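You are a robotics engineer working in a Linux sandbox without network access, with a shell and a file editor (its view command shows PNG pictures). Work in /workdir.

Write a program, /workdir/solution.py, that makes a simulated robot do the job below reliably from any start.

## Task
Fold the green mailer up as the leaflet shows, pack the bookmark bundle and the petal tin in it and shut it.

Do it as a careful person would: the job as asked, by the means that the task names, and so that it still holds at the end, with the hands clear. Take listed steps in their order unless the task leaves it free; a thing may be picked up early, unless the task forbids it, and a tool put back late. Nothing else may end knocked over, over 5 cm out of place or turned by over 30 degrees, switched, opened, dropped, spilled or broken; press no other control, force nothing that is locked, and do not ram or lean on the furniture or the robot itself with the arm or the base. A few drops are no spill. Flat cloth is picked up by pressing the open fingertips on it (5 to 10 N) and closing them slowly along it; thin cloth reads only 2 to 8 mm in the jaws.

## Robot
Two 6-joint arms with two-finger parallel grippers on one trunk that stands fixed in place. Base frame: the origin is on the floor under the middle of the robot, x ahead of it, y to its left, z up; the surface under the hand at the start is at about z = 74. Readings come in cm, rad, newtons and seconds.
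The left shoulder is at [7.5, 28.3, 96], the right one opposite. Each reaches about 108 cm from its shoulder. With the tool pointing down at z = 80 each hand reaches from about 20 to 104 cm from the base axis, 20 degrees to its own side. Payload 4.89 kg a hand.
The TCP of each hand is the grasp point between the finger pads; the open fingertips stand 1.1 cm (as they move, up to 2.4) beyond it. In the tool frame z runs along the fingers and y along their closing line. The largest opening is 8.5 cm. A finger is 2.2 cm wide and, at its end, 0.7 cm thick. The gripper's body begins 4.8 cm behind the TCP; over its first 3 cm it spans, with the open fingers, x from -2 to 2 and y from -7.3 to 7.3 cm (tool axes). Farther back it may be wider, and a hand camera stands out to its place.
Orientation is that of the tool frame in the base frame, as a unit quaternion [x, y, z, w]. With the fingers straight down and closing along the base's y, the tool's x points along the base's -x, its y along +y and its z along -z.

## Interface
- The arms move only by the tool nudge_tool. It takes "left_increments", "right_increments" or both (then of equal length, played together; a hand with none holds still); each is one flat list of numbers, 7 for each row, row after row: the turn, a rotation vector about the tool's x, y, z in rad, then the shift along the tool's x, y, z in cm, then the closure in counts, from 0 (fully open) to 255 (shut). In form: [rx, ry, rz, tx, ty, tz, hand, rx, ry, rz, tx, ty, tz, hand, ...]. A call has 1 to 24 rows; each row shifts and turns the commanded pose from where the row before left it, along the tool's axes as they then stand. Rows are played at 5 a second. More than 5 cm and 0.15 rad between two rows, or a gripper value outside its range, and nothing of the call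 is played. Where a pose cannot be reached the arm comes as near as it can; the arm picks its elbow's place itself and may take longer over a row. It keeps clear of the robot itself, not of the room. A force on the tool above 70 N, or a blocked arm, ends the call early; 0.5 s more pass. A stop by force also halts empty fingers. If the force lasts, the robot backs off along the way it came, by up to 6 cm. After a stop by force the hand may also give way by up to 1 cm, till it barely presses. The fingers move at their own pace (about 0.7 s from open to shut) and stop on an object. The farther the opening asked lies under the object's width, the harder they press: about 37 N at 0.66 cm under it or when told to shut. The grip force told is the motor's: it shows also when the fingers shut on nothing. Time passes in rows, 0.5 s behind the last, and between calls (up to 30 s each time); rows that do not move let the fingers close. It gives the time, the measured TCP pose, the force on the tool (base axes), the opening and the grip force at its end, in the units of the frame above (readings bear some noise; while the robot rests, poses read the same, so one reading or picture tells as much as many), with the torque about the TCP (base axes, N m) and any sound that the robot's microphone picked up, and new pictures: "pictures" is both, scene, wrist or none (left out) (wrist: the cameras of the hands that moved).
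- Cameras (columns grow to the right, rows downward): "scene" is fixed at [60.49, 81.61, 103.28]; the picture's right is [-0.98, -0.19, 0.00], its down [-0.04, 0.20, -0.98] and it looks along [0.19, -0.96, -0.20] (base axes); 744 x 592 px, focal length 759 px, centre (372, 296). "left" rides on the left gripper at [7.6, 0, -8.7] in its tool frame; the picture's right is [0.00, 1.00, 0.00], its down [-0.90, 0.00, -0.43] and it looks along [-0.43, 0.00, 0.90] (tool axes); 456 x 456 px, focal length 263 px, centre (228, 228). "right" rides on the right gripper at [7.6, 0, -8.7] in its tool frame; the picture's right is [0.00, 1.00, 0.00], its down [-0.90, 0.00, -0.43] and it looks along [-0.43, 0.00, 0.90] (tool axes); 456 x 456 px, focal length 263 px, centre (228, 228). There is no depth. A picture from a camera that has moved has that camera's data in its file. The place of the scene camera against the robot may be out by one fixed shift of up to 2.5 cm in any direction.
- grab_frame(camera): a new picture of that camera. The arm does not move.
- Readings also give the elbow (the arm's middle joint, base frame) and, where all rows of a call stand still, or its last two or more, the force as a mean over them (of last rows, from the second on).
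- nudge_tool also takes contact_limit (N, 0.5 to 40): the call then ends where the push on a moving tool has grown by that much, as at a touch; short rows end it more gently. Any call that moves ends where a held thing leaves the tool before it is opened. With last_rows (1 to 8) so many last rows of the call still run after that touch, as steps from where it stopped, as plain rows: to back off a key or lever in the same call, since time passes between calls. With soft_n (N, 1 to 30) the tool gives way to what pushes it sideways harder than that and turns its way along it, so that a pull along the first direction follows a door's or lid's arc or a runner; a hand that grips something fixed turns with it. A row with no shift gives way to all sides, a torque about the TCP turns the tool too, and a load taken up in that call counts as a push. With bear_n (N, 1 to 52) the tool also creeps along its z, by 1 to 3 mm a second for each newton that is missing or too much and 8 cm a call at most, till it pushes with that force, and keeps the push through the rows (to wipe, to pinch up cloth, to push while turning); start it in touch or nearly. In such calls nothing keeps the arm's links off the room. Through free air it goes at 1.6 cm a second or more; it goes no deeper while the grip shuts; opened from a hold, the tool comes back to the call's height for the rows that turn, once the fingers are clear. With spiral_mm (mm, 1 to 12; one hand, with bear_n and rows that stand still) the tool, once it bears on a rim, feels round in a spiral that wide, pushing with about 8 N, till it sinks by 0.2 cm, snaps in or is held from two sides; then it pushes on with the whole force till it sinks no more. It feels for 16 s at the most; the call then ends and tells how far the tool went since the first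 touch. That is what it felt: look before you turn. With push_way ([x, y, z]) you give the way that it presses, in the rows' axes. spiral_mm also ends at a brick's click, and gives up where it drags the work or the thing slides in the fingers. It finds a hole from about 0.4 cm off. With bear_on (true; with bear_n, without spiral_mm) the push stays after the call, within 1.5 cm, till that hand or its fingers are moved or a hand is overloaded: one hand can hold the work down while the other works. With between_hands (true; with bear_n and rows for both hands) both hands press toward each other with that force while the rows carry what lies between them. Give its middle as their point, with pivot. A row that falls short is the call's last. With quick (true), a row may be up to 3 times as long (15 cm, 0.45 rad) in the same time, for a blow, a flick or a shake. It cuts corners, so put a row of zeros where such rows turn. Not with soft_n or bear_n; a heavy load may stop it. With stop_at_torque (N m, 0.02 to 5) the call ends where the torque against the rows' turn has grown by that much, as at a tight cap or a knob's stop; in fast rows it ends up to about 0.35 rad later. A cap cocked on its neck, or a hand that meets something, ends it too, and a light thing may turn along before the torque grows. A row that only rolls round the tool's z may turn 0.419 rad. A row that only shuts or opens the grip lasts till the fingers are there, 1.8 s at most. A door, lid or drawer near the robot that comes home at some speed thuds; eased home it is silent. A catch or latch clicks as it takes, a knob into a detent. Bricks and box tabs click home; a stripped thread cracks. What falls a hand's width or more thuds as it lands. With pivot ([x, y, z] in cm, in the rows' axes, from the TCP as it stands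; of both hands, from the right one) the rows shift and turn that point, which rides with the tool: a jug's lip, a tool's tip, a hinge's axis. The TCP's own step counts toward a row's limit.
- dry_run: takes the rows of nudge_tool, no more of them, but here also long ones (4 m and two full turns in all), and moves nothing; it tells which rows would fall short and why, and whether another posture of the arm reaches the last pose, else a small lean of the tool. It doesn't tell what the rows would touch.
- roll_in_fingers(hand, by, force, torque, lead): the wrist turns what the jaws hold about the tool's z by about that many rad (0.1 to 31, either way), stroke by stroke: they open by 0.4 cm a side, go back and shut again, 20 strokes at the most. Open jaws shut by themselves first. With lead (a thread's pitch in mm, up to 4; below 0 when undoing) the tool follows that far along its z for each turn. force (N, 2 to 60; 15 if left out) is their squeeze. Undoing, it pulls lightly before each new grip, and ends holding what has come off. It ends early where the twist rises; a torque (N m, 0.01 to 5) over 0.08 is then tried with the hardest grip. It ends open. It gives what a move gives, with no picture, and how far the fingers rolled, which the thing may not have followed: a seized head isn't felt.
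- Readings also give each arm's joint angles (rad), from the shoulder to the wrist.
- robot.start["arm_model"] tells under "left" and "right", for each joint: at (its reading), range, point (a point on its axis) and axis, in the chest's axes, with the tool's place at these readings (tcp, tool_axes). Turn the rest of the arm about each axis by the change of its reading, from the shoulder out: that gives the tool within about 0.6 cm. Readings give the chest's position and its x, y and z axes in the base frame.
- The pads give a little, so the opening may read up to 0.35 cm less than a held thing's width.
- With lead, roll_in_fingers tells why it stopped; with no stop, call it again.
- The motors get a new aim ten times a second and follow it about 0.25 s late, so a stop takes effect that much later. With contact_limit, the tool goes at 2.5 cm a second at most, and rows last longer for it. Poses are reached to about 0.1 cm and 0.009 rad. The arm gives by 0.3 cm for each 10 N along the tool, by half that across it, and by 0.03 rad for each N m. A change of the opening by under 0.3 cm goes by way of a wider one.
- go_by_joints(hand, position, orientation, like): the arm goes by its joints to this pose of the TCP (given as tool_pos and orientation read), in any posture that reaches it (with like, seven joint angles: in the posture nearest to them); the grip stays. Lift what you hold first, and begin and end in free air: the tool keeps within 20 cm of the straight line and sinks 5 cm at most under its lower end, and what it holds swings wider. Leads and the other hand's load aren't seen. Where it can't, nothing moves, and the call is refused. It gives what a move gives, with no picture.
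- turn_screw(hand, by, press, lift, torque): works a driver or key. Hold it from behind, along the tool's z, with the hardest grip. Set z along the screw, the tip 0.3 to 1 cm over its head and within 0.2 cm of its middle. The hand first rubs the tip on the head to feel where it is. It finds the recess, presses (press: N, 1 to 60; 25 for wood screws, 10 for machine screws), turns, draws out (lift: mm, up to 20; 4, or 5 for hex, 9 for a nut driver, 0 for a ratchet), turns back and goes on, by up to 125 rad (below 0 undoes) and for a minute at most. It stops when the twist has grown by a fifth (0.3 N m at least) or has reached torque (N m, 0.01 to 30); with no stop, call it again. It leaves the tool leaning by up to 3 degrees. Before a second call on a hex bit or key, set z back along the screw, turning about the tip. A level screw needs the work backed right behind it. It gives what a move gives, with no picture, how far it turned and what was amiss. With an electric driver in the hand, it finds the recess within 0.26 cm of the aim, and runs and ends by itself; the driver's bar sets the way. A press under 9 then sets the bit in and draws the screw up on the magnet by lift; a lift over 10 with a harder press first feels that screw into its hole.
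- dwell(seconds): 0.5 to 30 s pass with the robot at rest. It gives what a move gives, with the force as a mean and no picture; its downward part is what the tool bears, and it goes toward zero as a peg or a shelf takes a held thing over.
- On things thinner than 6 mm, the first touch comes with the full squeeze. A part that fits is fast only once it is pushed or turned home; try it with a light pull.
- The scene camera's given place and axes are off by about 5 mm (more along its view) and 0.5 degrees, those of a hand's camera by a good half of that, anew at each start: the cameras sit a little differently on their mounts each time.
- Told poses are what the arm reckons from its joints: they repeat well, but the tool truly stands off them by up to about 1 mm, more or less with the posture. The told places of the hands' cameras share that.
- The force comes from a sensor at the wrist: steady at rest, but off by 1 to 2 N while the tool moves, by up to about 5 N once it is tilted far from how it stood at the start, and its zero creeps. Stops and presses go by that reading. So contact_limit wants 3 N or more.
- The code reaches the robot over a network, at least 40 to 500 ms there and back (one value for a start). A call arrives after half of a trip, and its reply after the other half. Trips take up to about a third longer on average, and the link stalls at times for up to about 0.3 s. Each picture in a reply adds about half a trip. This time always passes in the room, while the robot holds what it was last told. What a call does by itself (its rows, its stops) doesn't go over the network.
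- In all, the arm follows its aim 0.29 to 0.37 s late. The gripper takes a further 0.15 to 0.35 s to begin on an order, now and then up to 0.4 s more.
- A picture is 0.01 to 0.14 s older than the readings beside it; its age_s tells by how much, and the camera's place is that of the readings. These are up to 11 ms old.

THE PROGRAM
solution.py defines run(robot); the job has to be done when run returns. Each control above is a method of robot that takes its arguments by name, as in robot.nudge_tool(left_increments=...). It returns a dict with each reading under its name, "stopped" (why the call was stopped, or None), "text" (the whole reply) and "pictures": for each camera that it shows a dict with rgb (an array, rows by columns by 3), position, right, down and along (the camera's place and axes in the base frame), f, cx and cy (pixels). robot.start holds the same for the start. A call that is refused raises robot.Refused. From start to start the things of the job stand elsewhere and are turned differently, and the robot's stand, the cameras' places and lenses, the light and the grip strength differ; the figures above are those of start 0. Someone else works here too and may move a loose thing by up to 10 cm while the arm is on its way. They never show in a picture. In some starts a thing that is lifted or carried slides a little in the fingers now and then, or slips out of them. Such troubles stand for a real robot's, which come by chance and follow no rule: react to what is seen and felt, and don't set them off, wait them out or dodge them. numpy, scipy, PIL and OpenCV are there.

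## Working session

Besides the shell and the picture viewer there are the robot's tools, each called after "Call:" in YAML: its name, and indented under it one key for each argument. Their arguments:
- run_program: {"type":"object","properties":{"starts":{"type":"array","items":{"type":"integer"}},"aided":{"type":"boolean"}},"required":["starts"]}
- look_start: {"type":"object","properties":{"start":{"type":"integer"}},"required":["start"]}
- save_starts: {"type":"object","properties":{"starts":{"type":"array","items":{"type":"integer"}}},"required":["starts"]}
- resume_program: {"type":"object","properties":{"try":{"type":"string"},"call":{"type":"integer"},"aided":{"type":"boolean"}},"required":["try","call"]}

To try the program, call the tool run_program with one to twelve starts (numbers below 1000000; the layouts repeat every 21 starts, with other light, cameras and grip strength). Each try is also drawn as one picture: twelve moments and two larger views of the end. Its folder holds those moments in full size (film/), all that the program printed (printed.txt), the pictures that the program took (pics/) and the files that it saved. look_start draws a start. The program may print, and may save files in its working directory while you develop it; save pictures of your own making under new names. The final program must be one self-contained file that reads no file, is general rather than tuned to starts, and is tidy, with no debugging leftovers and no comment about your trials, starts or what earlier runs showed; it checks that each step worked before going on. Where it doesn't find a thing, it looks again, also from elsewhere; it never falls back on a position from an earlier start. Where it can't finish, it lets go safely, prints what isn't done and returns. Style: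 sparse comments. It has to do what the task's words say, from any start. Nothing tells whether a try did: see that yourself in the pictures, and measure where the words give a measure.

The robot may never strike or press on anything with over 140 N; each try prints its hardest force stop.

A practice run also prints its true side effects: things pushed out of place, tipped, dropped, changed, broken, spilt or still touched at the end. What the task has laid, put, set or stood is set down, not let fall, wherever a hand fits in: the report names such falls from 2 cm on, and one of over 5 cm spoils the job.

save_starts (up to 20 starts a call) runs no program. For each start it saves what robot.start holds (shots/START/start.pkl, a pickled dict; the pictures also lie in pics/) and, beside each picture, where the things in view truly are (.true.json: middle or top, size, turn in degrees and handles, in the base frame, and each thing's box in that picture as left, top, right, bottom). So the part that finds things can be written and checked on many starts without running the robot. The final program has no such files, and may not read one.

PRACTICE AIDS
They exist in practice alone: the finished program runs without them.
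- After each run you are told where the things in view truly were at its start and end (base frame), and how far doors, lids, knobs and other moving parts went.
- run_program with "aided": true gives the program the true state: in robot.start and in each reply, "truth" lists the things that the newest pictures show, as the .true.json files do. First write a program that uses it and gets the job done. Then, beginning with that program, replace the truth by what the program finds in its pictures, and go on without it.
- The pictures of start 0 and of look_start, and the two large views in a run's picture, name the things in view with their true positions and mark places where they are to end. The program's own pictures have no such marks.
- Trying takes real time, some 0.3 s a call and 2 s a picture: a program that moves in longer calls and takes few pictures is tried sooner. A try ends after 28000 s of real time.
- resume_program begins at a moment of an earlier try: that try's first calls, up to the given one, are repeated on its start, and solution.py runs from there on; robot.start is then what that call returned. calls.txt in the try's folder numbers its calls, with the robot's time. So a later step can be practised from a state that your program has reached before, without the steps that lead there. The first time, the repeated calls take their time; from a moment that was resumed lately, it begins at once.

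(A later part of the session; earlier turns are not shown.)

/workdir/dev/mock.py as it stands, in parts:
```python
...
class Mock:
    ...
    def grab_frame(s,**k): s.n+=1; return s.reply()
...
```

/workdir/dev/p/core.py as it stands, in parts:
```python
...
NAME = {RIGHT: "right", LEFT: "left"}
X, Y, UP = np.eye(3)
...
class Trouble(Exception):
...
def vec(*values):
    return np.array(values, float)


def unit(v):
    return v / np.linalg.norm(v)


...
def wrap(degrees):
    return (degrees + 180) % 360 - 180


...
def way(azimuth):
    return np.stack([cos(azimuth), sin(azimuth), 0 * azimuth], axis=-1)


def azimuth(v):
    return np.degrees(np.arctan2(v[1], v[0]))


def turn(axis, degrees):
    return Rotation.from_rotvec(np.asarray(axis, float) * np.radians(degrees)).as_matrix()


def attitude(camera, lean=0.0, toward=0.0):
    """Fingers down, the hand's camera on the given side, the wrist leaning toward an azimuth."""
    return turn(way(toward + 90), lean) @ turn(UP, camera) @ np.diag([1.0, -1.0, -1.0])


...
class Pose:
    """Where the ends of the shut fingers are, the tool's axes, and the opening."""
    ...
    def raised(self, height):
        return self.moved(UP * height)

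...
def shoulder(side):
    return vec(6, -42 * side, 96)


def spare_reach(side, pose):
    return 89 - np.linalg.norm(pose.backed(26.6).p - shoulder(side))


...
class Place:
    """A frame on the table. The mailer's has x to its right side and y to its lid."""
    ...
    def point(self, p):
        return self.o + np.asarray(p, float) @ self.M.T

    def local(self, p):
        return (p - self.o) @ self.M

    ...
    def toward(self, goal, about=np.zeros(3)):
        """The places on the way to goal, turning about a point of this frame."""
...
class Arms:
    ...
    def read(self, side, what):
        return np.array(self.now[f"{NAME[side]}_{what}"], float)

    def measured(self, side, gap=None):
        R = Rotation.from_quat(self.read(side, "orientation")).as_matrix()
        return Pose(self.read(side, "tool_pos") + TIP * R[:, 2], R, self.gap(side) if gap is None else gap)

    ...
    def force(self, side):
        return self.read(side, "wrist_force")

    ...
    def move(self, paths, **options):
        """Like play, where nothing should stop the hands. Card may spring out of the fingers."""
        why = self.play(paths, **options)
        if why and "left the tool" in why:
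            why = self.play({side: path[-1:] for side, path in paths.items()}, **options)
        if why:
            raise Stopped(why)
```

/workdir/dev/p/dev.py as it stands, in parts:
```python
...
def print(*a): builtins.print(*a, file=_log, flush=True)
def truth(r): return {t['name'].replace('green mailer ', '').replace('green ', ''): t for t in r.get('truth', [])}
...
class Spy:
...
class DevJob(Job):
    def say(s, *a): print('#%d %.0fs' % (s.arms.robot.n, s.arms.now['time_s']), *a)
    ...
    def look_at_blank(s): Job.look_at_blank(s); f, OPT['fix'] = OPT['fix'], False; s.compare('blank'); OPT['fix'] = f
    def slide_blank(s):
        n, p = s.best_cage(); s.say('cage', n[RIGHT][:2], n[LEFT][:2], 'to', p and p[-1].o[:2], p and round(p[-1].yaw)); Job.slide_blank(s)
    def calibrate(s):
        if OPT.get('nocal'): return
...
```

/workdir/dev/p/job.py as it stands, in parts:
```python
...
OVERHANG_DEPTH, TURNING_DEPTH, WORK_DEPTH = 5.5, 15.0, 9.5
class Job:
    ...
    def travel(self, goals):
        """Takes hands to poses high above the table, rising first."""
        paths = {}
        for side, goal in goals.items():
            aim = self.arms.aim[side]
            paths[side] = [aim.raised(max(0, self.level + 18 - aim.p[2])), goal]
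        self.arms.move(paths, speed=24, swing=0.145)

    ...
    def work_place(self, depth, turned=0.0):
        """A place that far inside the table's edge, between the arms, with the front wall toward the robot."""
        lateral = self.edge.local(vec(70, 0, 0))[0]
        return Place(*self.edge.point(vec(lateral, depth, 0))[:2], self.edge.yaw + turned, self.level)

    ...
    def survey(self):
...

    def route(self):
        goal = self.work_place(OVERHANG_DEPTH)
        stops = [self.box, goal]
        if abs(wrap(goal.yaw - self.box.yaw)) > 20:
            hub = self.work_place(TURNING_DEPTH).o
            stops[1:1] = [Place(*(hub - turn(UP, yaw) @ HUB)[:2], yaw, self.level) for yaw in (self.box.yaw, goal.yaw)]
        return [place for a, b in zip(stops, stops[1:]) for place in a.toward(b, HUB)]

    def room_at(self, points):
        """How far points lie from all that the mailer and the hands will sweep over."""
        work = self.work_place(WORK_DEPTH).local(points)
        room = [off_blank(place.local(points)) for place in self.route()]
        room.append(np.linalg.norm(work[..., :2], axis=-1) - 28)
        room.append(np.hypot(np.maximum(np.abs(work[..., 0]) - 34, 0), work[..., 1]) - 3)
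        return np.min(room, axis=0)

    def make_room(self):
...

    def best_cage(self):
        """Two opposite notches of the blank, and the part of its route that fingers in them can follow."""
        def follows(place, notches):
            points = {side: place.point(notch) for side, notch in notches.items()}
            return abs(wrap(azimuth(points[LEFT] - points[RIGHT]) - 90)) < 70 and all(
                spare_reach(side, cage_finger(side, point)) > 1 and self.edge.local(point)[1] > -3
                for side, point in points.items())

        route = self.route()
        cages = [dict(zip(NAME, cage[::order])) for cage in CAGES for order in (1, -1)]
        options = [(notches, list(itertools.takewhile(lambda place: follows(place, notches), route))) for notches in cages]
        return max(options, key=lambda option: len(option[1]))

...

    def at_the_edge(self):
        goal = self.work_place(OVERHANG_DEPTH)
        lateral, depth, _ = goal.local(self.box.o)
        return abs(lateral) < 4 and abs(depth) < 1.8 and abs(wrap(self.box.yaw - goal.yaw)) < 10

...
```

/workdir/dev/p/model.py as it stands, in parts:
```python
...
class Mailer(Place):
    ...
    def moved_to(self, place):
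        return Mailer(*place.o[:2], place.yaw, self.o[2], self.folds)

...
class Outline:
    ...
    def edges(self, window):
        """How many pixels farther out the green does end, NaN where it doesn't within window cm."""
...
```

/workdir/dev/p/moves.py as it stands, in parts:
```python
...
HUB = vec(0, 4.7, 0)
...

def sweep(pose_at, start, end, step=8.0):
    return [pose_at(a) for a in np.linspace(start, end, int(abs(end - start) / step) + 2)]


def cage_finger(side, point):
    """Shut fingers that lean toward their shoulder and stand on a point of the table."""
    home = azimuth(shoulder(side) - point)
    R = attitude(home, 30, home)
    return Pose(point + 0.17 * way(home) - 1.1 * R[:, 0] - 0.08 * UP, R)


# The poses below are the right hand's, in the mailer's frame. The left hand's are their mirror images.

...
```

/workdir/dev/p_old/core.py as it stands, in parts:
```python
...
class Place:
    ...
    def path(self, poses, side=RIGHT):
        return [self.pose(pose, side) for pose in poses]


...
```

Call:
run_program:
  starts: [22,24,34,37]
  aided: true

```text
start 22: the program ran to its end; ended at 54 s after 27 calls; force stops 0; side effects: none; picture: runs/039_start22/film.png
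truly, at the start (base frame, cm): green mailer middle [86.4, 2.2, 74.1], turned 129.0 degrees; bookmark bundle middle [86.8, 32.1, 74.8], turned -32.0 degrees; green mailer inside top [86.1, 1.9, 74.3], turned 129.0 degrees; petal tin middle [93.2, -31.1, 74.9], turned 129.0 degrees; green mailer tuck flap middle [67.1, -13.6, 74.1], turned to -0.0 degrees (shut 90.0, open 0.0); green mailer right inner wall middle [74.6, 16.6, 74.1], turned to 0.0 degrees (shut 90.0, open 0.0); green mailer lid middle [73.3, -8.6, 74.1], turned to -0.0 degrees (shut 90.0, open 0.0); green mailer right wall top middle [76.6, 14.2, 74.1], turned to 0.0 degrees (shut 90.0, open 0.0); green mailer left lid wing middle [79.7, -16.6, 74.1], turned to 0.0 degrees (shut 90.0, open 0.0); green mailer right lid wing middle [66.7, -0.6, 74.1], turned to 0.0 degrees (shut 90.0, open 0.0); green mailer right outer wall middle [78.6, 11.7, 74.1], turned to -0.0 degrees (shut 90.0, open 0.0); green mailer right back ear middle [72.6, 5.7, 74.1], turned to 0.0 degrees (shut 90.0, open 0.0); green mailer right front ear middle [85.6, 16.4, 74.1], turned to -0.0 degrees (shut 90.0, open 0.0); green mailer back wall middle [79.8, -3.3, 74.1], turned to -0.0 degrees (shut 90.0, open 0.0); green mailer left back ear middle [87.1, -12.0, 74.1], turned to 0.0 degrees (shut 90.0, open 0.0)
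truly, at the end (base frame, cm): green mailer middle [64.9, 0.1, 74.2], turned -92.0 degrees; bookmark bundle middle [86.8, 32.1, 74.8], turned -32.0 degrees; green mailer inside top [65.3, 0.1, 74.3], turned -92.0 degrees; petal tin middle [93.2, -31.1, 74.9], turned 129.0 degrees; green mailer left front ear middle [56.8, 11.9, 74.0], turned to -1.4 degrees (shut 90.0, open 0.0); green mailer right front ear middle [56.1, -11.1, 74.1], turned to 0.0 degrees (shut 90.0, open 0.0); green mailer right wall top middle [64.4, -15.3, 74.2], turned to -0.1 degrees (shut 90.0, open 0.0); green mailer right inner wall middle [64.2, -18.5, 74.2], turned to 0.1 degrees (shut 90.0, open 0.0); green mailer left wall top middle [65.4, 15.6, 74.2], turned to 0.7 degrees (shut 90.0, open 0.0); green mailer right outer wall middle [64.5, -12.1, 74.2], turned to 0.2 degrees (shut 90.0, open 0.0); green mailer left inner wall middle [65.5, 18.8, 74.2], turned to 0.0 degrees (shut 90.0, open 0.0); green mailer left outer wall middle [65.3, 12.4, 74.2], turned to 0.0 degrees (shut 90.0, open 0.0); green mailer front wall middle [56.3, 0.4, 74.1], turned to -1.6 degrees (shut 90.0, open 0.0); green mailer right back ear middle [72.9, -11.6, 74.2], turned to -0.3 degrees (shut 90.0, open 0.0); green mailer left back ear middle [73.7, 11.3, 74.2], turned to 0.3 degrees (shut 90.0, open 0.0)
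truly, parts that move: green mailer tuck flap turns from 90 (shut) to 0 (open) degrees: -0 at the start, -0 to 0.2 on the way, 0.2 at the end; green mailer right inner wall turns from 90 (shut) to 0 (open) degrees: 0 at the start, 0 to 0.1 on the way, 0.1 at the end; green mailer lid turns from 90 (shut) to 0 (open) degrees: -0 at the start, -0.5 to 0.3 on the way, 0.3 at the end; green mailer right wall top turns from 90 (shut) to 0 (open) degrees: 0 at the start, -1.7 to 0 on the way, -0.1 at the end; green mailer left lid wing turns from 90 (shut) to 0 (open) degrees: 0 at the start, 0 to 0.4 on the way, 0.4 at the end; green mailer right lid wing turns from 90 (shut) to 0 (open) degrees: 0 at the start, 0 to 0.1 on the way, 0.1 at the end; green mailer right outer wall turns from 90 (shut) to 0 (open) degrees: -0 at the start, -3.5 to 0.4 on the way, 0.2 at the end; green mailer right back ear turns from 90 (shut) to 0 (open) degrees: 0 at the start, -1.5 to 0.5 on the way, -0.3 at the end

start 24: the program ran to its end; ended at 95 s after 44 calls; force stops 0; side effects: none; picture: runs/039_start24/film.png
truly, at the start (base frame, cm): green mailer middle [80.2, -22.5, 74.1], turned 22.0 degrees; bookmark bundle middle [79.6, 24.1, 74.8], turned 62.0 degrees; green mailer inside top [80.1, -22.1, 74.3], turned 22.0 degrees; petal tin middle [75.2, -43.4, 74.9], turned 10.0 degrees; green mailer left inner wall middle [63.0, -29.6, 74.1], turned to 0.0 degrees (shut 90.0, open 0.0); green mailer left wall top middle [65.9, -28.4, 74.1], turned to 0.0 degrees (shut 90.0, open 0.0); green mailer tuck flap middle [70.8, 0.6, 74.1], turned to -0.0 degrees (shut 90.0, open 0.0); green mailer left outer wall middle [68.9, -27.1, 74.1], turned to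 -0.0 degrees (shut 90.0, open 0.0); green mailer left front ear middle [72.8, -34.6, 74.1], turned to -0.0 degrees (shut 90.0, open 0.0); green mailer left lid wing middle [64.2, -10.7, 74.1], turned to 0.0 degrees (shut 90.0, open 0.0); green mailer left back ear middle [66.4, -19.1, 74.1], turned to 0.0 degrees (shut 90.0, open 0.0); green mailer lid middle [73.8, -6.8, 74.1], turned to -0.0 degrees (shut 90.0, open 0.0); green mailer right lid wing middle [83.3, -2.8, 74.1], turned to 0.0 degrees (shut 90.0, open 0.0)
truly, at the end (base frame, cm): green mailer middle [64.6, -0.2, 74.2], turned -88.0 degrees; bookmark bundle middle [82.6, 35.0, 74.8], turned 62.0 degrees; green mailer inside top [65.0, -0.2, 74.3], turned -88.0 degrees; petal tin middle [75.2, -43.4, 74.9], turned 10.0 degrees; green mailer right front ear middle [56.6, -11.9, 74.0], turned to -1.4 degrees (shut 90.0, open 0.0); green mailer left front ear middle [55.8, 11.0, 74.1], turned to 0.2 degrees (shut 90.0, open 0.0); green mailer left wall top middle [64.1, 15.3, 74.2], turned to 0.0 degrees (shut 90.0, open 0.0); green mailer left inner wall middle [64.0, 18.5, 74.2], turned to 0.0 degrees (shut 90.0, open 0.0); green mailer right wall top middle [65.2, -15.6, 74.2], turned to 0.4 degrees (shut 90.0, open 0.0); green mailer left outer wall middle [64.2, 12.1, 74.2], turned to 0.0 degrees (shut 90.0, open 0.0); green mailer right inner wall middle [65.3, -18.8, 74.2], turned to 0.1 degrees (shut 90.0, open 0.0); green mailer right outer wall middle [65.0, -12.4, 74.2], turned to 0.0 degrees (shut 90.0, open 0.0); green mailer front wall middle [56.1, -0.5, 74.1], turned to -1.6 degrees (shut 90.0, open 0.0); green mailer left back ear middle [72.7, 11.6, 74.2], turned to -0.1 degrees (shut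 90.0, open 0.0); green mailer right back ear middle [73.4, -11.4, 74.2], turned to 0.2 degrees (shut 90.0, open 0.0)
truly, parts that move: green mailer left inner wall turns from 90 (shut) to 0 (open) degrees: 0 at the start, 0 to 0 on the way, 0 at the end; green mailer left wall top turns from 90 (shut) to 0 (open) degrees: 0 at the start, 0 to 0 on the way, 0 at the end; green mailer tuck flap turns from 90 (shut) to 0 (open) degrees: -0 at the start, -0 to -0 on the way, 0 at the end; green mailer left outer wall turns from 90 (shut) to 0 (open) degrees: -0 at the start, -0 to 0.6 on the way, 0 at the end; green mailer left front ear turns from 90 (shut) to 0 (open) degrees: -0 at the start, -0 to 0.2 on the way, 0.2 at the end; green mailer left lid wing turns from 90 (shut) to 0 (open) degrees: 0 at the start, -0.5 to 0.4 on the way, 0.1 at the end; green mailer left back ear turns from 90 (shut) to 0 (open) degrees: 0 at the start, -1.7 to 0.3 on the way, -0.1 at the end; green mailer lid turns from 90 (shut) to 0 (open) degrees: -0 at the start, -0 to 0.4 on the way, 0.1 at the end

start 34: the program ran to its end; ended at 51 s after 29 calls; force stops 0; side effects: none; picture: runs/039_start34/film.png
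truly, at the start (base frame, cm): green mailer middle [76.0, -11.6, 74.1], turned -50.0 degrees; bookmark bundle middle [73.3, 18.9, 74.8], turned 1.0 degrees; green mailer inside top [76.3, -11.3, 74.3], turned -50.0 degrees; petal tin middle [72.4, -46.0, 74.9], turned -90.0 degrees; green mailer left inner wall middle [64.1, 2.7, 74.1], turned to 0.0 degrees (shut 90.0, open 0.0); green mailer left wall top middle [66.1, 0.3, 74.1], turned to 0.0 degrees (shut 90.0, open 0.0); green mailer left outer wall middle [68.2, -2.2, 74.1], turned to -0.0 degrees (shut 90.0, open 0.0); green mailer left back ear middle [75.1, 2.6, 74.1], turned to 0.0 degrees (shut 90.0, open 0.0); green mailer left front ear middle [62.2, -8.2, 74.1], turned to -0.0 degrees (shut 90.0, open 0.0); green mailer left lid wing middle [82.5, 7.2, 74.1], turned to 0.0 degrees (shut 90.0, open 0.0); green mailer front wall middle [69.5, -17.0, 74.1], turned to 0.0 degrees (shut 90.0, open 0.0); green mailer right front ear middle [76.9, -25.8, 74.1], turned to -0.0 degrees (shut 90.0, open 0.0); green mailer back wall middle [82.6, -6.1, 74.1], turned to -0.0 degrees (shut 90.0, open 0.0); green mailer lid middle [89.0, -0.7, 74.1], turned to -0.0 degrees (shut 90.0, open 0.0); green mailer right outer wall middle [83.9, -21.0, 74.1], turned to -0.0 degrees (shut 90.0, open 0.0); green mailer right wall top middle [85.9, -23.5, 74.1], turned to 0.0 degrees (shut 90.0, open 0.0)
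truly, at the end (base frame, cm): green mailer middle [64.6, -0.4, 74.2], turned -84.0 degrees; bookmark bundle middle [80.7, 35.8, 74.8], turned 2.0 degrees; green mailer inside top [65.0, -0.3, 74.3], turned -84.0 degrees; petal tin middle [72.4, -46.0, 74.9], turned -90.0 degrees; green mailer right front ear middle [57.4, -12.7, 74.1], turned to 0.2 degrees (shut 90.0, open 0.0); green mailer left front ear middle [55.1, 10.2, 74.0], turned to 0.0 degrees (shut 90.0, open 0.0); green mailer left wall top middle [63.1, 15.0, 74.2], turned to 0.0 degrees (shut 90.0, open 0.0); green mailer left inner wall middle [62.8, 18.2, 74.2], turned to 0.0 degrees (shut 90.0, open 0.0); green mailer left outer wall middle [63.4, 11.8, 74.2], turned to 0.1 degrees (shut 90.0, open 0.0); green mailer right wall top middle [66.2, -15.8, 74.2], turned to 0.3 degrees (shut 90.0, open 0.0); green mailer right outer wall middle [65.9, -12.6, 74.2], turned to -0.2 degrees (shut 90.0, open 0.0); green mailer right inner wall middle [66.5, -19.0, 74.2], turned to -0.0 degrees (shut 90.0, open 0.0); green mailer front wall middle [56.2, -1.2, 74.1], turned to -1.3 degrees (shut 90.0, open 0.0); green mailer left back ear middle [71.9, 11.9, 74.2], turned to -0.6 degrees (shut 90.0, open 0.0); green mailer right back ear middle [74.2, -11.0, 74.2], turned to 0.1 degrees (shut 90.0, open 0.0)
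truly, parts that move: green mailer left inner wall turns from 90 (shut) to 0 (open) degrees: 0 at the start, 0 to 0 on the way, 0 at the end; green mailer left wall top turns from 90 (shut) to 0 (open) degrees: 0 at the start, 0 to 0 on the way, 0 at the end; green mailer left outer wall turns from 90 (shut) to 0 (open) degrees: -0 at the start, -0 to 0.6 on the way, 0.1 at the end; green mailer left back ear turns from 90 (shut) to 0 (open) degrees: 0 at the start, -1.5 to 0.3 on the way, -0.6 at the end; green mailer left front ear turns from 90 (shut) to 0 (open) degrees: -0 at the start, -0 to -0 on the way, 0 at the end; green mailer left lid wing turns from 90 (shut) to 0 (open) degrees: 0 at the start, 0 to 0.5 on the way, 0.5 at the end; green mailer front wall turns from 90 (shut) to 0 (open) degrees: 0 at the start, -4.3 to 0 on the way, -1.3 at the end; green mailer right front ear turns from 90 (shut) to 0 (open) degrees: -0 at the start, -0 to 0.4 on the way, 0.2 at the end

start 37: the program ran to its end; ended at 67 s after 36 calls; force stops 0; side effects: none; picture: runs/039_start37/film.png
truly, at the start (base frame, cm): green mailer middle [79.9, -8.3, 74.1], turned 151.0 degrees; bookmark bundle middle [90.5, 26.9, 74.8], turned 2.0 degrees; green mailer inside top [79.7, -8.6, 74.3], turned 151.0 degrees; petal tin middle [102.5, -30.6, 74.9], turned 178.0 degrees; green mailer tuck flap middle [67.8, -30.1, 74.1], turned to -0.0 degrees (shut 90.0, open 0.0); green mailer right lid wing middle [62.6, -18.2, 74.1], turned to 0.0 degrees (shut 90.0, open 0.0); green mailer lid middle [71.7, -23.1, 74.1], turned to -0.0 degrees (shut 90.0, open 0.0); green mailer right front ear middle [73.9, 4.6, 74.1], turned to -0.0 degrees (shut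 90.0, open 0.0); green mailer right inner wall middle [63.6, 0.7, 74.1], turned to -0.0 degrees (shut 90.0, open 0.0); green mailer left lid wing middle [80.7, -28.2, 74.1], turned to 0.0 degrees (shut 90.0, open 0.0); green mailer right wall top middle [66.3, -0.8, 74.1], turned to -0.0 degrees (shut 90.0, open 0.0); green mailer back wall middle [75.8, -15.8, 74.1], turned to -0.0 degrees (shut 90.0, open 0.0); green mailer right back ear middle [65.8, -10.1, 74.1], turned to 0.0 degrees (shut 90.0, open 0.0); green mailer right outer wall middle [69.2, -2.4, 74.1], turned to -0.0 degrees (shut 90.0, open 0.0); green mailer left back ear middle [85.9, -21.2, 74.1], turned to 0.0 degrees (shut 90.0, open 0.0); green mailer front wall middle [84.0, -0.8, 74.1], turned to 0.0 degrees (shut 90.0, open 0.0)
truly, at the end (base frame, cm): green mailer middle [69.0, 1.2, 74.2], turned -96.0 degrees; bookmark bundle middle [90.6, 34.3, 74.8], turned 2.0 degrees; green mailer inside top [69.4, 1.1, 74.3], turned -96.0 degrees; petal tin middle [102.5, -30.6, 74.9], turned 178.0 degrees; green mailer left front ear middle [61.8, 13.4, 74.1], turned to -1.3 degrees (shut 90.0, open 0.0); green mailer right inner wall middle [67.2, -17.4, 74.2], turned to -0.2 degrees (shut 90.0, open 0.0); green mailer right wall top middle [67.5, -14.2, 74.2], turned to -0.1 degrees (shut 90.0, open 0.0); green mailer right outer wall middle [67.8, -11.0, 74.2], turned to 0.2 degrees (shut 90.0, open 0.0); green mailer right front ear middle [59.5, -9.4, 74.1], turned to 0.0 degrees (shut 90.0, open 0.0); green mailer left wall top middle [70.5, 16.6, 74.2], turned to 0.7 degrees (shut 90.0, open 0.0); green mailer left outer wall middle [70.2, 13.4, 74.2], turned to -0.0 degrees (shut 90.0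, open 0.0); green mailer left inner wall middle [70.8, 19.8, 74.2], turned to 0.1 degrees (shut 90.0, open 0.0); green mailer front wall middle [60.5, 2.0, 74.1], turned to -0.8 degrees (shut 90.0, open 0.0); green mailer right back ear middle [76.3, -11.1, 74.2], turned to -0.1 degrees (shut 90.0, open 0.0); green mailer left back ear middle [78.5, 11.8, 74.2], turned to 0.3 degrees (shut 90.0, open 0.0); green mailer back wall middle [77.5, 0.3, 74.2], turned to -0.0 degrees (shut 90.0, open 0.0)
truly, parts that move: green mailer tuck flap turns from 90 (shut) to 0 (open) degrees: -0 at the start, -0 to 1.7 on the way, 1.4 at the end; green mailer right lid wing turns from 90 (shut) to 0 (open) degrees: 0 at the start, 0 to 0 on the way, 0 at the end; green mailer lid turns from 90 (shut) to 0 (open) degrees: -0 at the start, -0.2 to -0 on the way, -0.1 at the end; green mailer right front ear turns from 90 (shut) to 0 (open) degrees: -0 at the start, -0 to -0 on the way, 0 at the end; green mailer right inner wall turns from 90 (shut) to 0 (open) degrees: -0 at the start, -3.8 to -0 on the way, -0.2 at the end; green mailer left lid wing turns from 90 (shut) to 0 (open) degrees: 0 at the start, -0.2 to 0 on the way, -0.1 at the end; green mailer right wall top turns from 90 (shut) to 0 (open) degrees: -0 at the start, -4.7 to -0 on the way, -0.1 at the end; green mailer back wall turns from 90 (shut) to 0 (open) degrees: -0 at the start, -3.6 to -0 on the way, -0 at the end
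```

```bash
cd /workdir; for d in runs/039*; do echo == $d; dev/last 230 $(basename $d) | grep -v DONE; done
```

```text
== runs/039_start22
#6 9s blank M 86.4 2.2 0.0 129 t0 | | err 0.39 0.24 0.1 
#6 9s cage [-9 22.25] [14.95 -6.52] to [72.92 4.49] 197
#13 25s blank M 73.3 4.9 0.1 -165 t0 | | err 0.33 -0.31 0.3 
#13 25s cage [14.95 6.52] [-14.95 -6.52] to [64.8 0.01] -90
#20 41s blank M 64.1 1.6 0.1 -105 t0 | | err -0.08 -0.43 0.1 
#20 41s cage [14.95 6.52] [-14.95 -6.52] to [64.8 0.01] -90
#27 53s blank M 64.9 0.1 0.1 -92 t0 | | err -0.24 -0.43 0.0 
== runs/039_start24
#6 11s spot bookmark bundle [79.63 24.21 74] 62 ('err', array([0.03, 0.11]), 62.0)
#15 32s blank M 80.2 -22.5 0.0 22 t0 | | err 0.05 0.13 0.1 
#15 32s cage [14.95 -6.52] [-9 22.25] to [65.1 -0] -90
#23 53s blank M 71.3 -9.1 0.1 -35 t0 | | err -0.07 0.08 -0.5 
#23 53s cage [14.95 -6.52] [-14.95 6.52] to [65.1 -0] -90
#30 68s blank M 65.2 -2.9 0.1 -63 t0 | | err -0.14 0.02 -0.4 
#30 68s cage [14.95 -6.52] [-14.95 6.52] to [65.1 -0] -90
#37 82s blank M 64.4 -1.2 0.1 -78 t0 | | err -0.09 0.05 -0.3 
#37 82s cage [14.95 -6.52] [-14.95 6.52] to [65.1 -0] -90
#44 94s blank M 64.6 -0.2 0.1 -88 t0 | | err -0.13 0.04 -0.3 
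== runs/039_start34
#6 9s spot bookmark bundle [73.48 19.34 74] 1 ('err', array([0.18, 0.44]), 1.0)
#15 24s blank M 76.0 -11.6 0.0 -50 t0 | | err -0.21 0.46 -0.1 
#15 24s cage [14.95 -6.52] [-14.95 6.52] to [64.4 0.01] -90
#22 39s blank M 66.3 -4.9 0.1 -71 t0 | | err -0.12 0.27 0.7 
#22 39s cage [14.95 -6.52] [-14.95 6.52] to [64.4 0.01] -90
#29 50s blank M 64.6 -0.4 0.1 -84 t0 | | err 0.09 -0.11 -0.1 
== runs/039_start37
#6 10s spot bookmark bundle [90.75 26.78 74] 2 ('err', array([0.25, -0.12]), 2.0)
#15 25s blank M 79.9 -8.3 0.0 151 t0 | | err -0.06 0.20 0.0 
#15 25s cage [-9 22.25] [14.95 -6.52] to [78.29 4.43] 201
#22 40s blank M 80.4 5.2 0.1 -165 t0 | | err -0.40 -0.38 0.6 
#22 40s cage [14.95 6.52] [-14.95 -6.52] to [70.45 0] -90
#29 55s blank M 68.2 2.6 0.1 -99 t0 | | err 0.10 0.08 -0.7 
#29 55s cage [14.95 6.52] [-14.95 -6.52] to [70.45 0] -90
#36 66s blank M 69.0 1.2 0.1 -96 t0 | | err 0.02 0.16 -0.0 
```

```bash
cd /workdir/dev; cat > ../tmp/x.py <<'E'


def run(robot):
    job = DevJob(Spy(robot)); a = job.arms
    job.survey(); job.make_room(); job.look_at_blank()
    def fingers(places, clear=0.0, height=0.0):
        return {side: [cage_finger(side, place.point(notch + clear * np.sign(notch))).raised(height) for place in places] for side, notch in notches.items()}
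    notches, places = job.best_cage()
    job.travel({side: path[0] for side, path in fingers(places, 1.2, 8).items()})
    a.move(fingers(places[:1], 1.2), speed=8)
    k = 3 if len(places) > 20 else 1
    for i in range(0, len(places), k):
        a.move(fingers(places[max(0, i - k + 1):i + 1]), speed=10)
        m = truth(a.robot.grab_frame(camera='scene')).get('mailer')
        if not m: print(i, 'hidden'); continue
        b = Place(*m['centre'][:2], m['yaw'], 74); out = []
        for s in NAME:
            p = a.measured(s); e = p.p + 1.1 * p.R[:, 0]
            out.append('%s h%.0f F%s' % (b.local(e), wrap(azimuth(p.R[:, 0]) - b.yaw), np.round(b.M.T @ a.force(s)).astype(int)))
        print(i, 'lag %.0f' % wrap(places[i].yaw - b.yaw), *out)
E
EXTRA=tmp/x.py ./mk ""
```

```text
(no output)
```

Call:
run_program:
  starts: [24]
  aided: true

```text
start 24: the program ran to its end; ended at 63 s after 43 calls; force stops 0; side effects: gift mailer flap is still touched; picture: runs/040_start24/film.png
truly, at the start (base frame, cm): green mailer middle [80.2, -22.5, 74.1], turned 22.0 degrees; bookmark bundle middle [79.6, 24.1, 74.8], turned 62.0 degrees; green mailer inside top [80.1, -22.1, 74.3], turned 22.0 degrees; petal tin middle [75.2, -43.4, 74.9], turned 10.0 degrees; green mailer left inner wall middle [63.0, -29.6, 74.1], turned to 0.0 degrees (shut 90.0, open 0.0); green mailer left wall top middle [65.9, -28.4, 74.1], turned to 0.0 degrees (shut 90.0, open 0.0); green mailer tuck flap middle [70.8, 0.6, 74.1], turned to -0.0 degrees (shut 90.0, open 0.0); green mailer left outer wall middle [68.9, -27.1, 74.1], turned to -0.0 degrees (shut 90.0, open 0.0); green mailer left front ear middle [72.8, -34.6, 74.1], turned to -0.0 degrees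 (shut 90.0, open 0.0); green mailer left lid wing middle [64.2, -10.7, 74.1], turned to 0.0 degrees (shut 90.0, open 0.0); green mailer left back ear middle [66.4, -19.1, 74.1], turned to 0.0 degrees (shut 90.0, open 0.0); green mailer lid middle [73.8, -6.8, 74.1], turned to -0.0 degrees (shut 90.0, open 0.0); green mailer right lid wing middle [83.3, -2.8, 74.1], turned to 0.0 degrees (shut 90.0, open 0.0)
truly, at the end (base frame, cm): green mailer middle [74.8, -9.6, 74.2], turned -37.0 degrees; bookmark bundle middle [82.7, 34.9, 74.8], turned 62.0 degrees; green mailer inside top [75.0, -9.3, 74.3], turned -37.0 degrees; petal tin middle [75.2, -43.4, 74.9], turned 10.0 degrees; green mailer tuck flap middle [89.8, 10.4, 74.1], turned to -0.0 degrees (shut 90.0, open 0.0); green mailer left front ear middle [60.6, -9.5, 74.2], turned to 0.3 degrees (shut 90.0, open 0.0); green mailer lid middle [85.0, 4.0, 74.1], turned to -0.0 degrees (shut 90.0, open 0.0); green mailer front wall middle [69.7, -16.4, 74.2], turned to -0.2 degrees (shut 90.0, open 0.0); green mailer right lid wing middle [93.3, -2.1, 74.2], turned to 0.2 degrees (shut 90.0, open 0.0); green mailer left outer wall middle [65.0, -2.3, 74.2], turned to 0.0 degrees (shut 90.0, open 0.0); green mailer left lid wing middle [76.7, 10.2, 74.2], turned to 0.2 degrees (shut 90.0, open 0.0); green mailer left wall top middle [62.4, -0.3, 74.2], turned to 0.0 degrees (shut 90.0, open 0.0); green mailer back wall middle [79.9, -2.7, 74.2], turned to 0.1 degrees (shut 90.0, open 0.0); green mailer left inner wall middle [59.9, 1.6, 74.2], turned to 0.0 degrees (shut 90.0, open 0.0); green mailer right back ear middle [89.0, -9.7, 74.2], turned to 0.3 degrees (shut 90.0, open 0.0); green mailer right front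 ear middle [79.0, -23.2, 74.2], turned to 0.2 degrees (shut 90.0, open 0.0)
truly, parts that move: green mailer left inner wall turns from 90 (shut) to 0 (open) degrees: 0 at the start, 0 to 0 on the way, 0 at the end; green mailer left wall top turns from 90 (shut) to 0 (open) degrees: 0 at the start, 0 to 0 on the way, 0 at the end; green mailer tuck flap turns from 90 (shut) to 0 (open) degrees: -0 at the start, -0 to -0 on the way, -0 at the end; green mailer left outer wall turns from 90 (shut) to 0 (open) degrees: -0 at the start, -0 to -0 on the way, 0 at the end; green mailer left front ear turns from 90 (shut) to 0 (open) degrees: -0 at the start, -0 to 0.3 on the way, 0.3 at the end; green mailer left lid wing turns from 90 (shut) to 0 (open) degrees: 0 at the start, 0 to 0.2 on the way, 0.2 at the end; green mailer left back ear turns from 90 (shut) to 0 (open) degrees: 0 at the start, 0 to 0.1 on the way, 0.1 at the end; green mailer lid turns from 90 (shut) to 0 (open) degrees: -0 at the start, -0 to -0 on the way, -0 at the end
```

```bash
cd /workdir; dev/last
```

```text
#6 11s spot bookmark bundle [79.67 24.19 74] 62 ('err', array([0.07, 0.09]), 62.0)
#15 32s blank M 80.2 -22.5 0.0 22 t0 | | err 0.04 0.14 0.1 
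0 lag 0 [14.82 -6.33 0.01] h170 F[0 1 0] [-9.04 22.43 -0.03] h119 F[-1 2 1]
3 lag -3 [14.4 -6.46 0] h171 F[1 0 0] [-8.01 23.47 0.09] h118 F[-2 1 5]
6 lag -3 [14.54 -6.28 0.01] h174 F[-1 0 2] [-7.91 23.74 0.21] h122 F[-1 -1 8]
9 lag -5 [14.47 -6.26 0.04] h175 F[0 -1 1] [-6.96 24.48 0.22] h124 F[-2 -1 10]
12 lag -7 [14.37 -6.57 0.03] h178 F[1 3 2] [-6.05 24.84 0.23] h129 F[-3 2 8]
15 lag -9 [14.02 -7.18 0.31] h-172 F[0 3 4] [-5.08 25.09 0.21] h145 F[-4 1 9]
18 lag -15 [11.58 -8.49 0.28] h-164 F[1 3 5] [-4.16 25.52 0.23] h157 F[-4 2 8]
21 lag -21 [9.32 -9.5 0.28] h-156 F[1 3 4] [-3.08 25.93 0.2] h168 F[-5 1 9]
24 lag -26 [6.75 -10.36 0.29] h-147 F[1 3 6] [-2.17 26.09 0.23] h178 F[-5 1 9]
27 lag -34 [3.65 -11.4 0.27] h-139 F[1 3 5] [-0.38 25.98 0.19] h-175 F[-5 1 9]
30 lag -41 [0.42 -11.85 0] h-129 F[-1 0 0] [0.86 25.75 0.21] h-168 F[-5 2 8]
33 lag -49 [-4.65 -12.08 0] h-120 F[-1 0 1] [1.34 25.06 0.19] h-164 F[-5 2 9]
36 lag -53 [-7.24 -12.14 0] h-117 F[-1 0 0] [1.41 24.45 0.22] h-164 F[1 3 7]
```

```bash
cd /workdir/dev; python3 - <<'E'
s=open('p/moves.py').read()
a=s.index('CAGES ='); b=s.index('\n\ndef sweep')
s=s[:a]+s[b:].lstrip('\n').join(['\n\n',''])
a=s.index('def cage_finger'); b=s.index('# The poses below')
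s=s[:a]+'''def notch(x, y, slope=0.0):
    """An inner corner of the blank's outline, and the outward normals of its two edges."""
    return vec(x, y, 0), np.array([np.sign(x) * X, unit(vec(np.sign(x) * slope, np.sign(y), 0)), UP])


def cages(sense):
    """Pairs of opposite notches in which two fingers can turn the blank in that sense."""
    pairs = [(notch(14.2 * sense, -5.77), notch(-14.2 * sense, 5.77))]
    pairs += [(notch(14.2 * s, -5.77), notch(-8.25 * s, 21.72, 0.36)) for s in (1, -1)]
    return pairs + [pair[::-1] for pair in pairs]


def in_notch(side, place, corner, normals, leaning, clear=0.15):
    """Shut fingers that stand on the table in a notch: upright, or leaning toward their shoulder."""
    home = azimuth(shoulder(side) - place.point(corner))
    R = attitude(home, 30 * leaning, home)
    size = np.abs(normals @ turn(UP, home - place.yaw)) @ vec(0.35 if leaning else 1.1, 0.55, 0)
    spot = place.point(corner + np.linalg.solve(normals, size + vec(clear, clear, -0.08)))
    return Pose(spot + leaning * (0.17 * way(home) - 1.1 * R[:, 0]), R)


'''+s[b:]
open('p/moves.py','w').write(s)
s=open('p/job.py').read()
a=s.index('    def best_cage'); b=s.index('    def at_the_edge')
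s=s[:a]+'''    def followed(self, route, fingers):
        """The part of the route that these fingers can follow. Leaning ones would climb the card pushing outward."""
        farthest = dict.fromkeys(NAME, np.inf)
        for i, place in enumerate(route):
            tips = {side: in_notch(side, place, *finger) for side, finger in fingers.items()}
            if abs(wrap(azimuth(tips[LEFT].p - tips[RIGHT].p) - 90)) > 75:
                return route[:i]
            for side, tip in tips.items():
                spare = spare_reach(side, tip)
                if spare < 1 or self.edge.local(tip.p)[1] < -3 or fingers[side][-1] and -spare > farthest[side] + 1:
                    return route[:i]
                farthest[side] = min(farthest[side], -spare)
        return route

    def slide_blank(self):
        def paths(places, height=0.0, **options):
            return {side: [in_notch(side, place, *finger, **options).raised(height) for place in places]
                    for side, finger in fingers.items()}

        route = self.route()
        choices = [{RIGHT: (*right, leaning == RIGHT), LEFT: (*left, leaning == LEFT)}
                   for leaning in (None, RIGHT, LEFT) for right, left in cages(np.sign(route[-1].yaw - route[0].yaw) or 1)]
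        fingers = max(choices, key=lambda fingers: len(self.followed(route, fingers)))
        route = self.followed(route, fingers)
        if len(route) < 2:
            raise Trouble("the mailer is out of reach")
        self.travel({side: path[0] for side, path in paths(route[:1], 8, clear=1.2).items()})
        self.arms.move(paths(route[:1], clear=1.2), speed=8)
        self.arms.move(paths(route), speed=10)
        self.arms.move(paths(route[-1:], 4, clear=1.2), speed=10)
        self.box = self.box.moved_to(route[-1])

'''+s[b:]
s=s.replace("np.sign(route[-1].yaw - route[0].yaw) or 1","np.sign(wrap(route[-1].yaw - route[0].yaw)) or 1")
open('p/job.py','w').write(s)
s=open('p/dev.py').read()
s=s.replace("        n, p = s.best_cage(); s.say('cage', n[RIGHT][:2], n[LEFT][:2], 'to', p and p[-1].o[:2], p and round(p[-1].yaw)); Job.slide_blank(s)\n","        Job.slide_blank(s); b = s.box; s.say('cage', *[(b.local(a.p)[:2].round(), int(a.R[2, 2] > -.9)) for a in s.arms.aim.values()], 'to', b.o[:2], round(b.yaw))\n")
open('p/dev.py','w').write(s)
E
sed -n 1,14p p/moves.py; ./mk final; (python3 mock.py 0 3 0 1 2 3 4 5 6 8 9 10 > ../tmp/m1.txt &  python3 mock.py 0 3 11 12 13 14 15 16 17 18 19 20 > ../tmp/m2.txt; wait); cat ../tmp/m1.txt ../tmp/m2.txt | grep -v "l+r card [01]\.[0-9]$" | grep -v shift | tr '\n' ' ' | sed -E 's/ +/ /g; s/(time [0-9]+)/\1\n/g; s/blank //g; s/petal //g'
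```

```text
FRONT_HINGE, BACK_HINGE, LID_HINGE = vec(0, -5.65, HALF), vec(0, 5.65, HALF), vec(0, 5.95, 5.94)
LID_LENGTH = 10.92
HUB = vec(0, 4.7, 0)


def sweep(pose_at, start, end, step=8.0):
    return [pose_at(a) for a in np.linspace(start, end, int(abs(end - start) / step) + 2)]


def notch(x, y, slope=0.0):
    """An inner corner of the blank's outline, and the outward normals of its two edges."""
    return vec(x, y, 0), np.array([np.sign(x) * X, unit(vec(np.sign(x) * slope, np.sign(y), 0)), UP])
 [79. 5.] -137 [70. 2.] -109 [65. -0.] -90 layout 0 calls 37 time 88
 [86. 2.] 129 [73. 4.] 197 [70. 2.] 251 [65. 0.] 270 layout 1 calls 26 time 74
 [82. -6.] 145 [80. 5.] 179 [76. 3.] 236 [76. 3.] 236 [76. 3.] 236 [76. 3.] 236 [76. 3.] 236 [76. 3.] 236 TROUBLE bring the mailer to the table's edge it doesn't follow the fingers layout 2 calls 57 time 123
 [ 80. -22.] 22 [74. -5.] -12 [70. -2.] -71 [65. -0.] -90 layout 3 calls 34 time 91
 [71. -4.] -75 [65. -0.] -90 layout 4 calls 32 time 78
 [70. 6.] -74 [65. -0.] -90 layout 5 calls 32 time 77
 [ 87. -10.] 126 [73. 5.] 196 [70. 2.] 250 [65. 0.] 270 layout 6 calls 34 time 90
 [ 74. -10.] -124 [70. 2.] -109 [65. -0.] -90 layout 8 calls 37 time 88
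 [77. 7.] -64 [65. -0.] -90 layout 9 calls 32 time 78
 [78. 1.] -43 [76. -3.] -57 [76. -3.] -57 [76. -3.] -57 [76. -3.] -57 [76. -3.] -57 [76. -3.] -57 [76. -3.] -57 TROUBLE bring the mailer to the table's edge it doesn't follow the fingers layout 10 calls 49 time 103
 [77. 3.] -117 [65. -0.] -90 layout 11 calls 24 time 63
 [84. -5.] 123 [79. 5.] 182 [75. 2.] 241 [70. 0.] -90 layout 12 calls 34 time 90
 [ 76. -12.] -50 [70. -1.] -72 [65. -0.] -90 layout 13 calls 29 time 75
 [76. 1.] -127 [70. 1.] -108 [65. -0.] -90 layout 14 calls 29 time 72
 [ 75. -10.] -105 [65. -0.] -90 layout 15 calls 24 time 65
 [80. -8.] 151 [80. 5.] 181 [76. 3.] 235 [76. 3.] 235 [76. 3.] 235 [76. 3.] 235 [76. 3.] 235 [76. 3.] 235 TROUBLE bring the mailer to the table's edge it doesn't follow the fingers layout 16 calls 49 time 106
 [74. 2.] -102 [65. -0.] -90 layout 17 calls 16 time 48
 [73. 1.] -110 [65. -0.] -90 layout 18 calls 32 time 76
 [76. -3.] -74 [65. -0.] -90 layout 19 calls 32 time 78
 [77. -7.] -49 [70. -1.] -72 [65. -0.] -90 layout 20 calls 29 time 75
 
```

```bash
cd /workdir/dev; python3 - <<'E'
s=open('p/moves.py').read()
s=s.replace("vec(clear, clear, -0.08)","vec(clear, clear, 0.03)")
open('p/moves.py','w').write(s)
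s=open('p/job.py').read()
a=s.index('    def route(self)'); b=s.index('    def room_at')
s=s[:a]+'''    def route(self):
        """The blank's way to the table's edge. A long turn is made close to the edge, clear of what stands behind."""
        goal = self.work_place(OVERHANG_DEPTH)
        stops, swing = [self.box, goal], wrap(goal.yaw - self.box.yaw)
        if abs(swing) > 50:
            hub, yaws = self.work_place(TURNING_DEPTH).o, (self.box.yaw, goal.yaw - 40 * np.sign(swing))
            stops[1:1] = [Place(*(hub - turn(UP, yaw) @ HUB)[:2], yaw, self.level) for yaw in yaws]
        return [self.box] + [place for a, b in zip(stops, stops[1:]) for place in a.toward(b, HUB)[1:]]

'''+s[b:]
s=s.replace("self.edge.local(tip.p)[1] < -3 or","self.edge.local(tip.p)[1] < -5 or")
s=s.replace("> 75:","> 80:")
open('p/job.py','w').write(s)
E
./mk final; (python3 mock.py 0 3 0 1 2 3 4 5 6 8 9 10 > ../tmp/m1.txt &  python3 mock.py 0 3 11 12 13 14 15 16 17 18 19 20 > ../tmp/m2.txt; wait); cat ../tmp/m1.txt ../tmp/m2.txt | grep -v "l+r card [01]\.[0-9]$" | grep -v shift | tr '\n' ' ' | sed -E 's/ +/ /g; s/(time [0-9]+)/\1\n/g; s/blank //g; s/petal //g'
```

```text
 [79. 5.] -137 [65. -0.] -90 layout 0 calls 32 time 79
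 [86. 2.] 129 [73. 5.] 196 [66. 0.] -94 layout 1 calls 21 time 64
 [82. -6.] 145 [80. 5.] 178 [74. 2.] -117 [70. 0.] -90 layout 2 calls 42 time 103
 [ 80. -22.] 22 [73. -5.] -16 [66. -0.] -86 layout 3 calls 29 time 81
 [71. -4.] -75 [65. -0.] -90 layout 4 calls 32 time 78
 [70. 6.] -74 [65. -0.] -90 layout 5 calls 32 time 77
 [ 87. -10.] 126 [73. 5.] 195 [66. 0.] -94 layout 6 calls 29 time 80
 [ 74. -10.] -124 [65. -0.] -90 layout 8 calls 32 time 77
 [77. 7.] -64 [65. -0.] -90 layout 9 calls 32 time 77
 [78. 1.] -43 [70. -0.] -90 layout 10 calls 24 time 64
 [77. 3.] -117 [65. -0.] -90 layout 11 calls 24 time 63
 [84. -5.] 123 [79. 5.] 181 [74. 2.] -117 [70. 0.] -90 layout 12 calls 34 time 88
 [ 76. -12.] -50 [65. -0.] -90 layout 13 calls 24 time 64
 [76. 1.] -127 [65. -0.] -90 layout 14 calls 24 time 62
 [ 75. -10.] -105 [65. -0.] -90 layout 15 calls 24 time 65
 [80. -8.] 151 [80. 5.] 181 [74. 2.] -117 [70. 0.] -90 layout 16 calls 34 time 87
 [74. 2.] -102 [65. -0.] -90 layout 17 calls 16 time 48
 [73. 1.] -110 [65. -0.] -90 layout 18 calls 32 time 76
 [76. -3.] -74 [65. -0.] -90 layout 19 calls 32 time 78
 [77. -7.] -49 [65. -0.] -90 layout 20 calls 24 time 65
 
```

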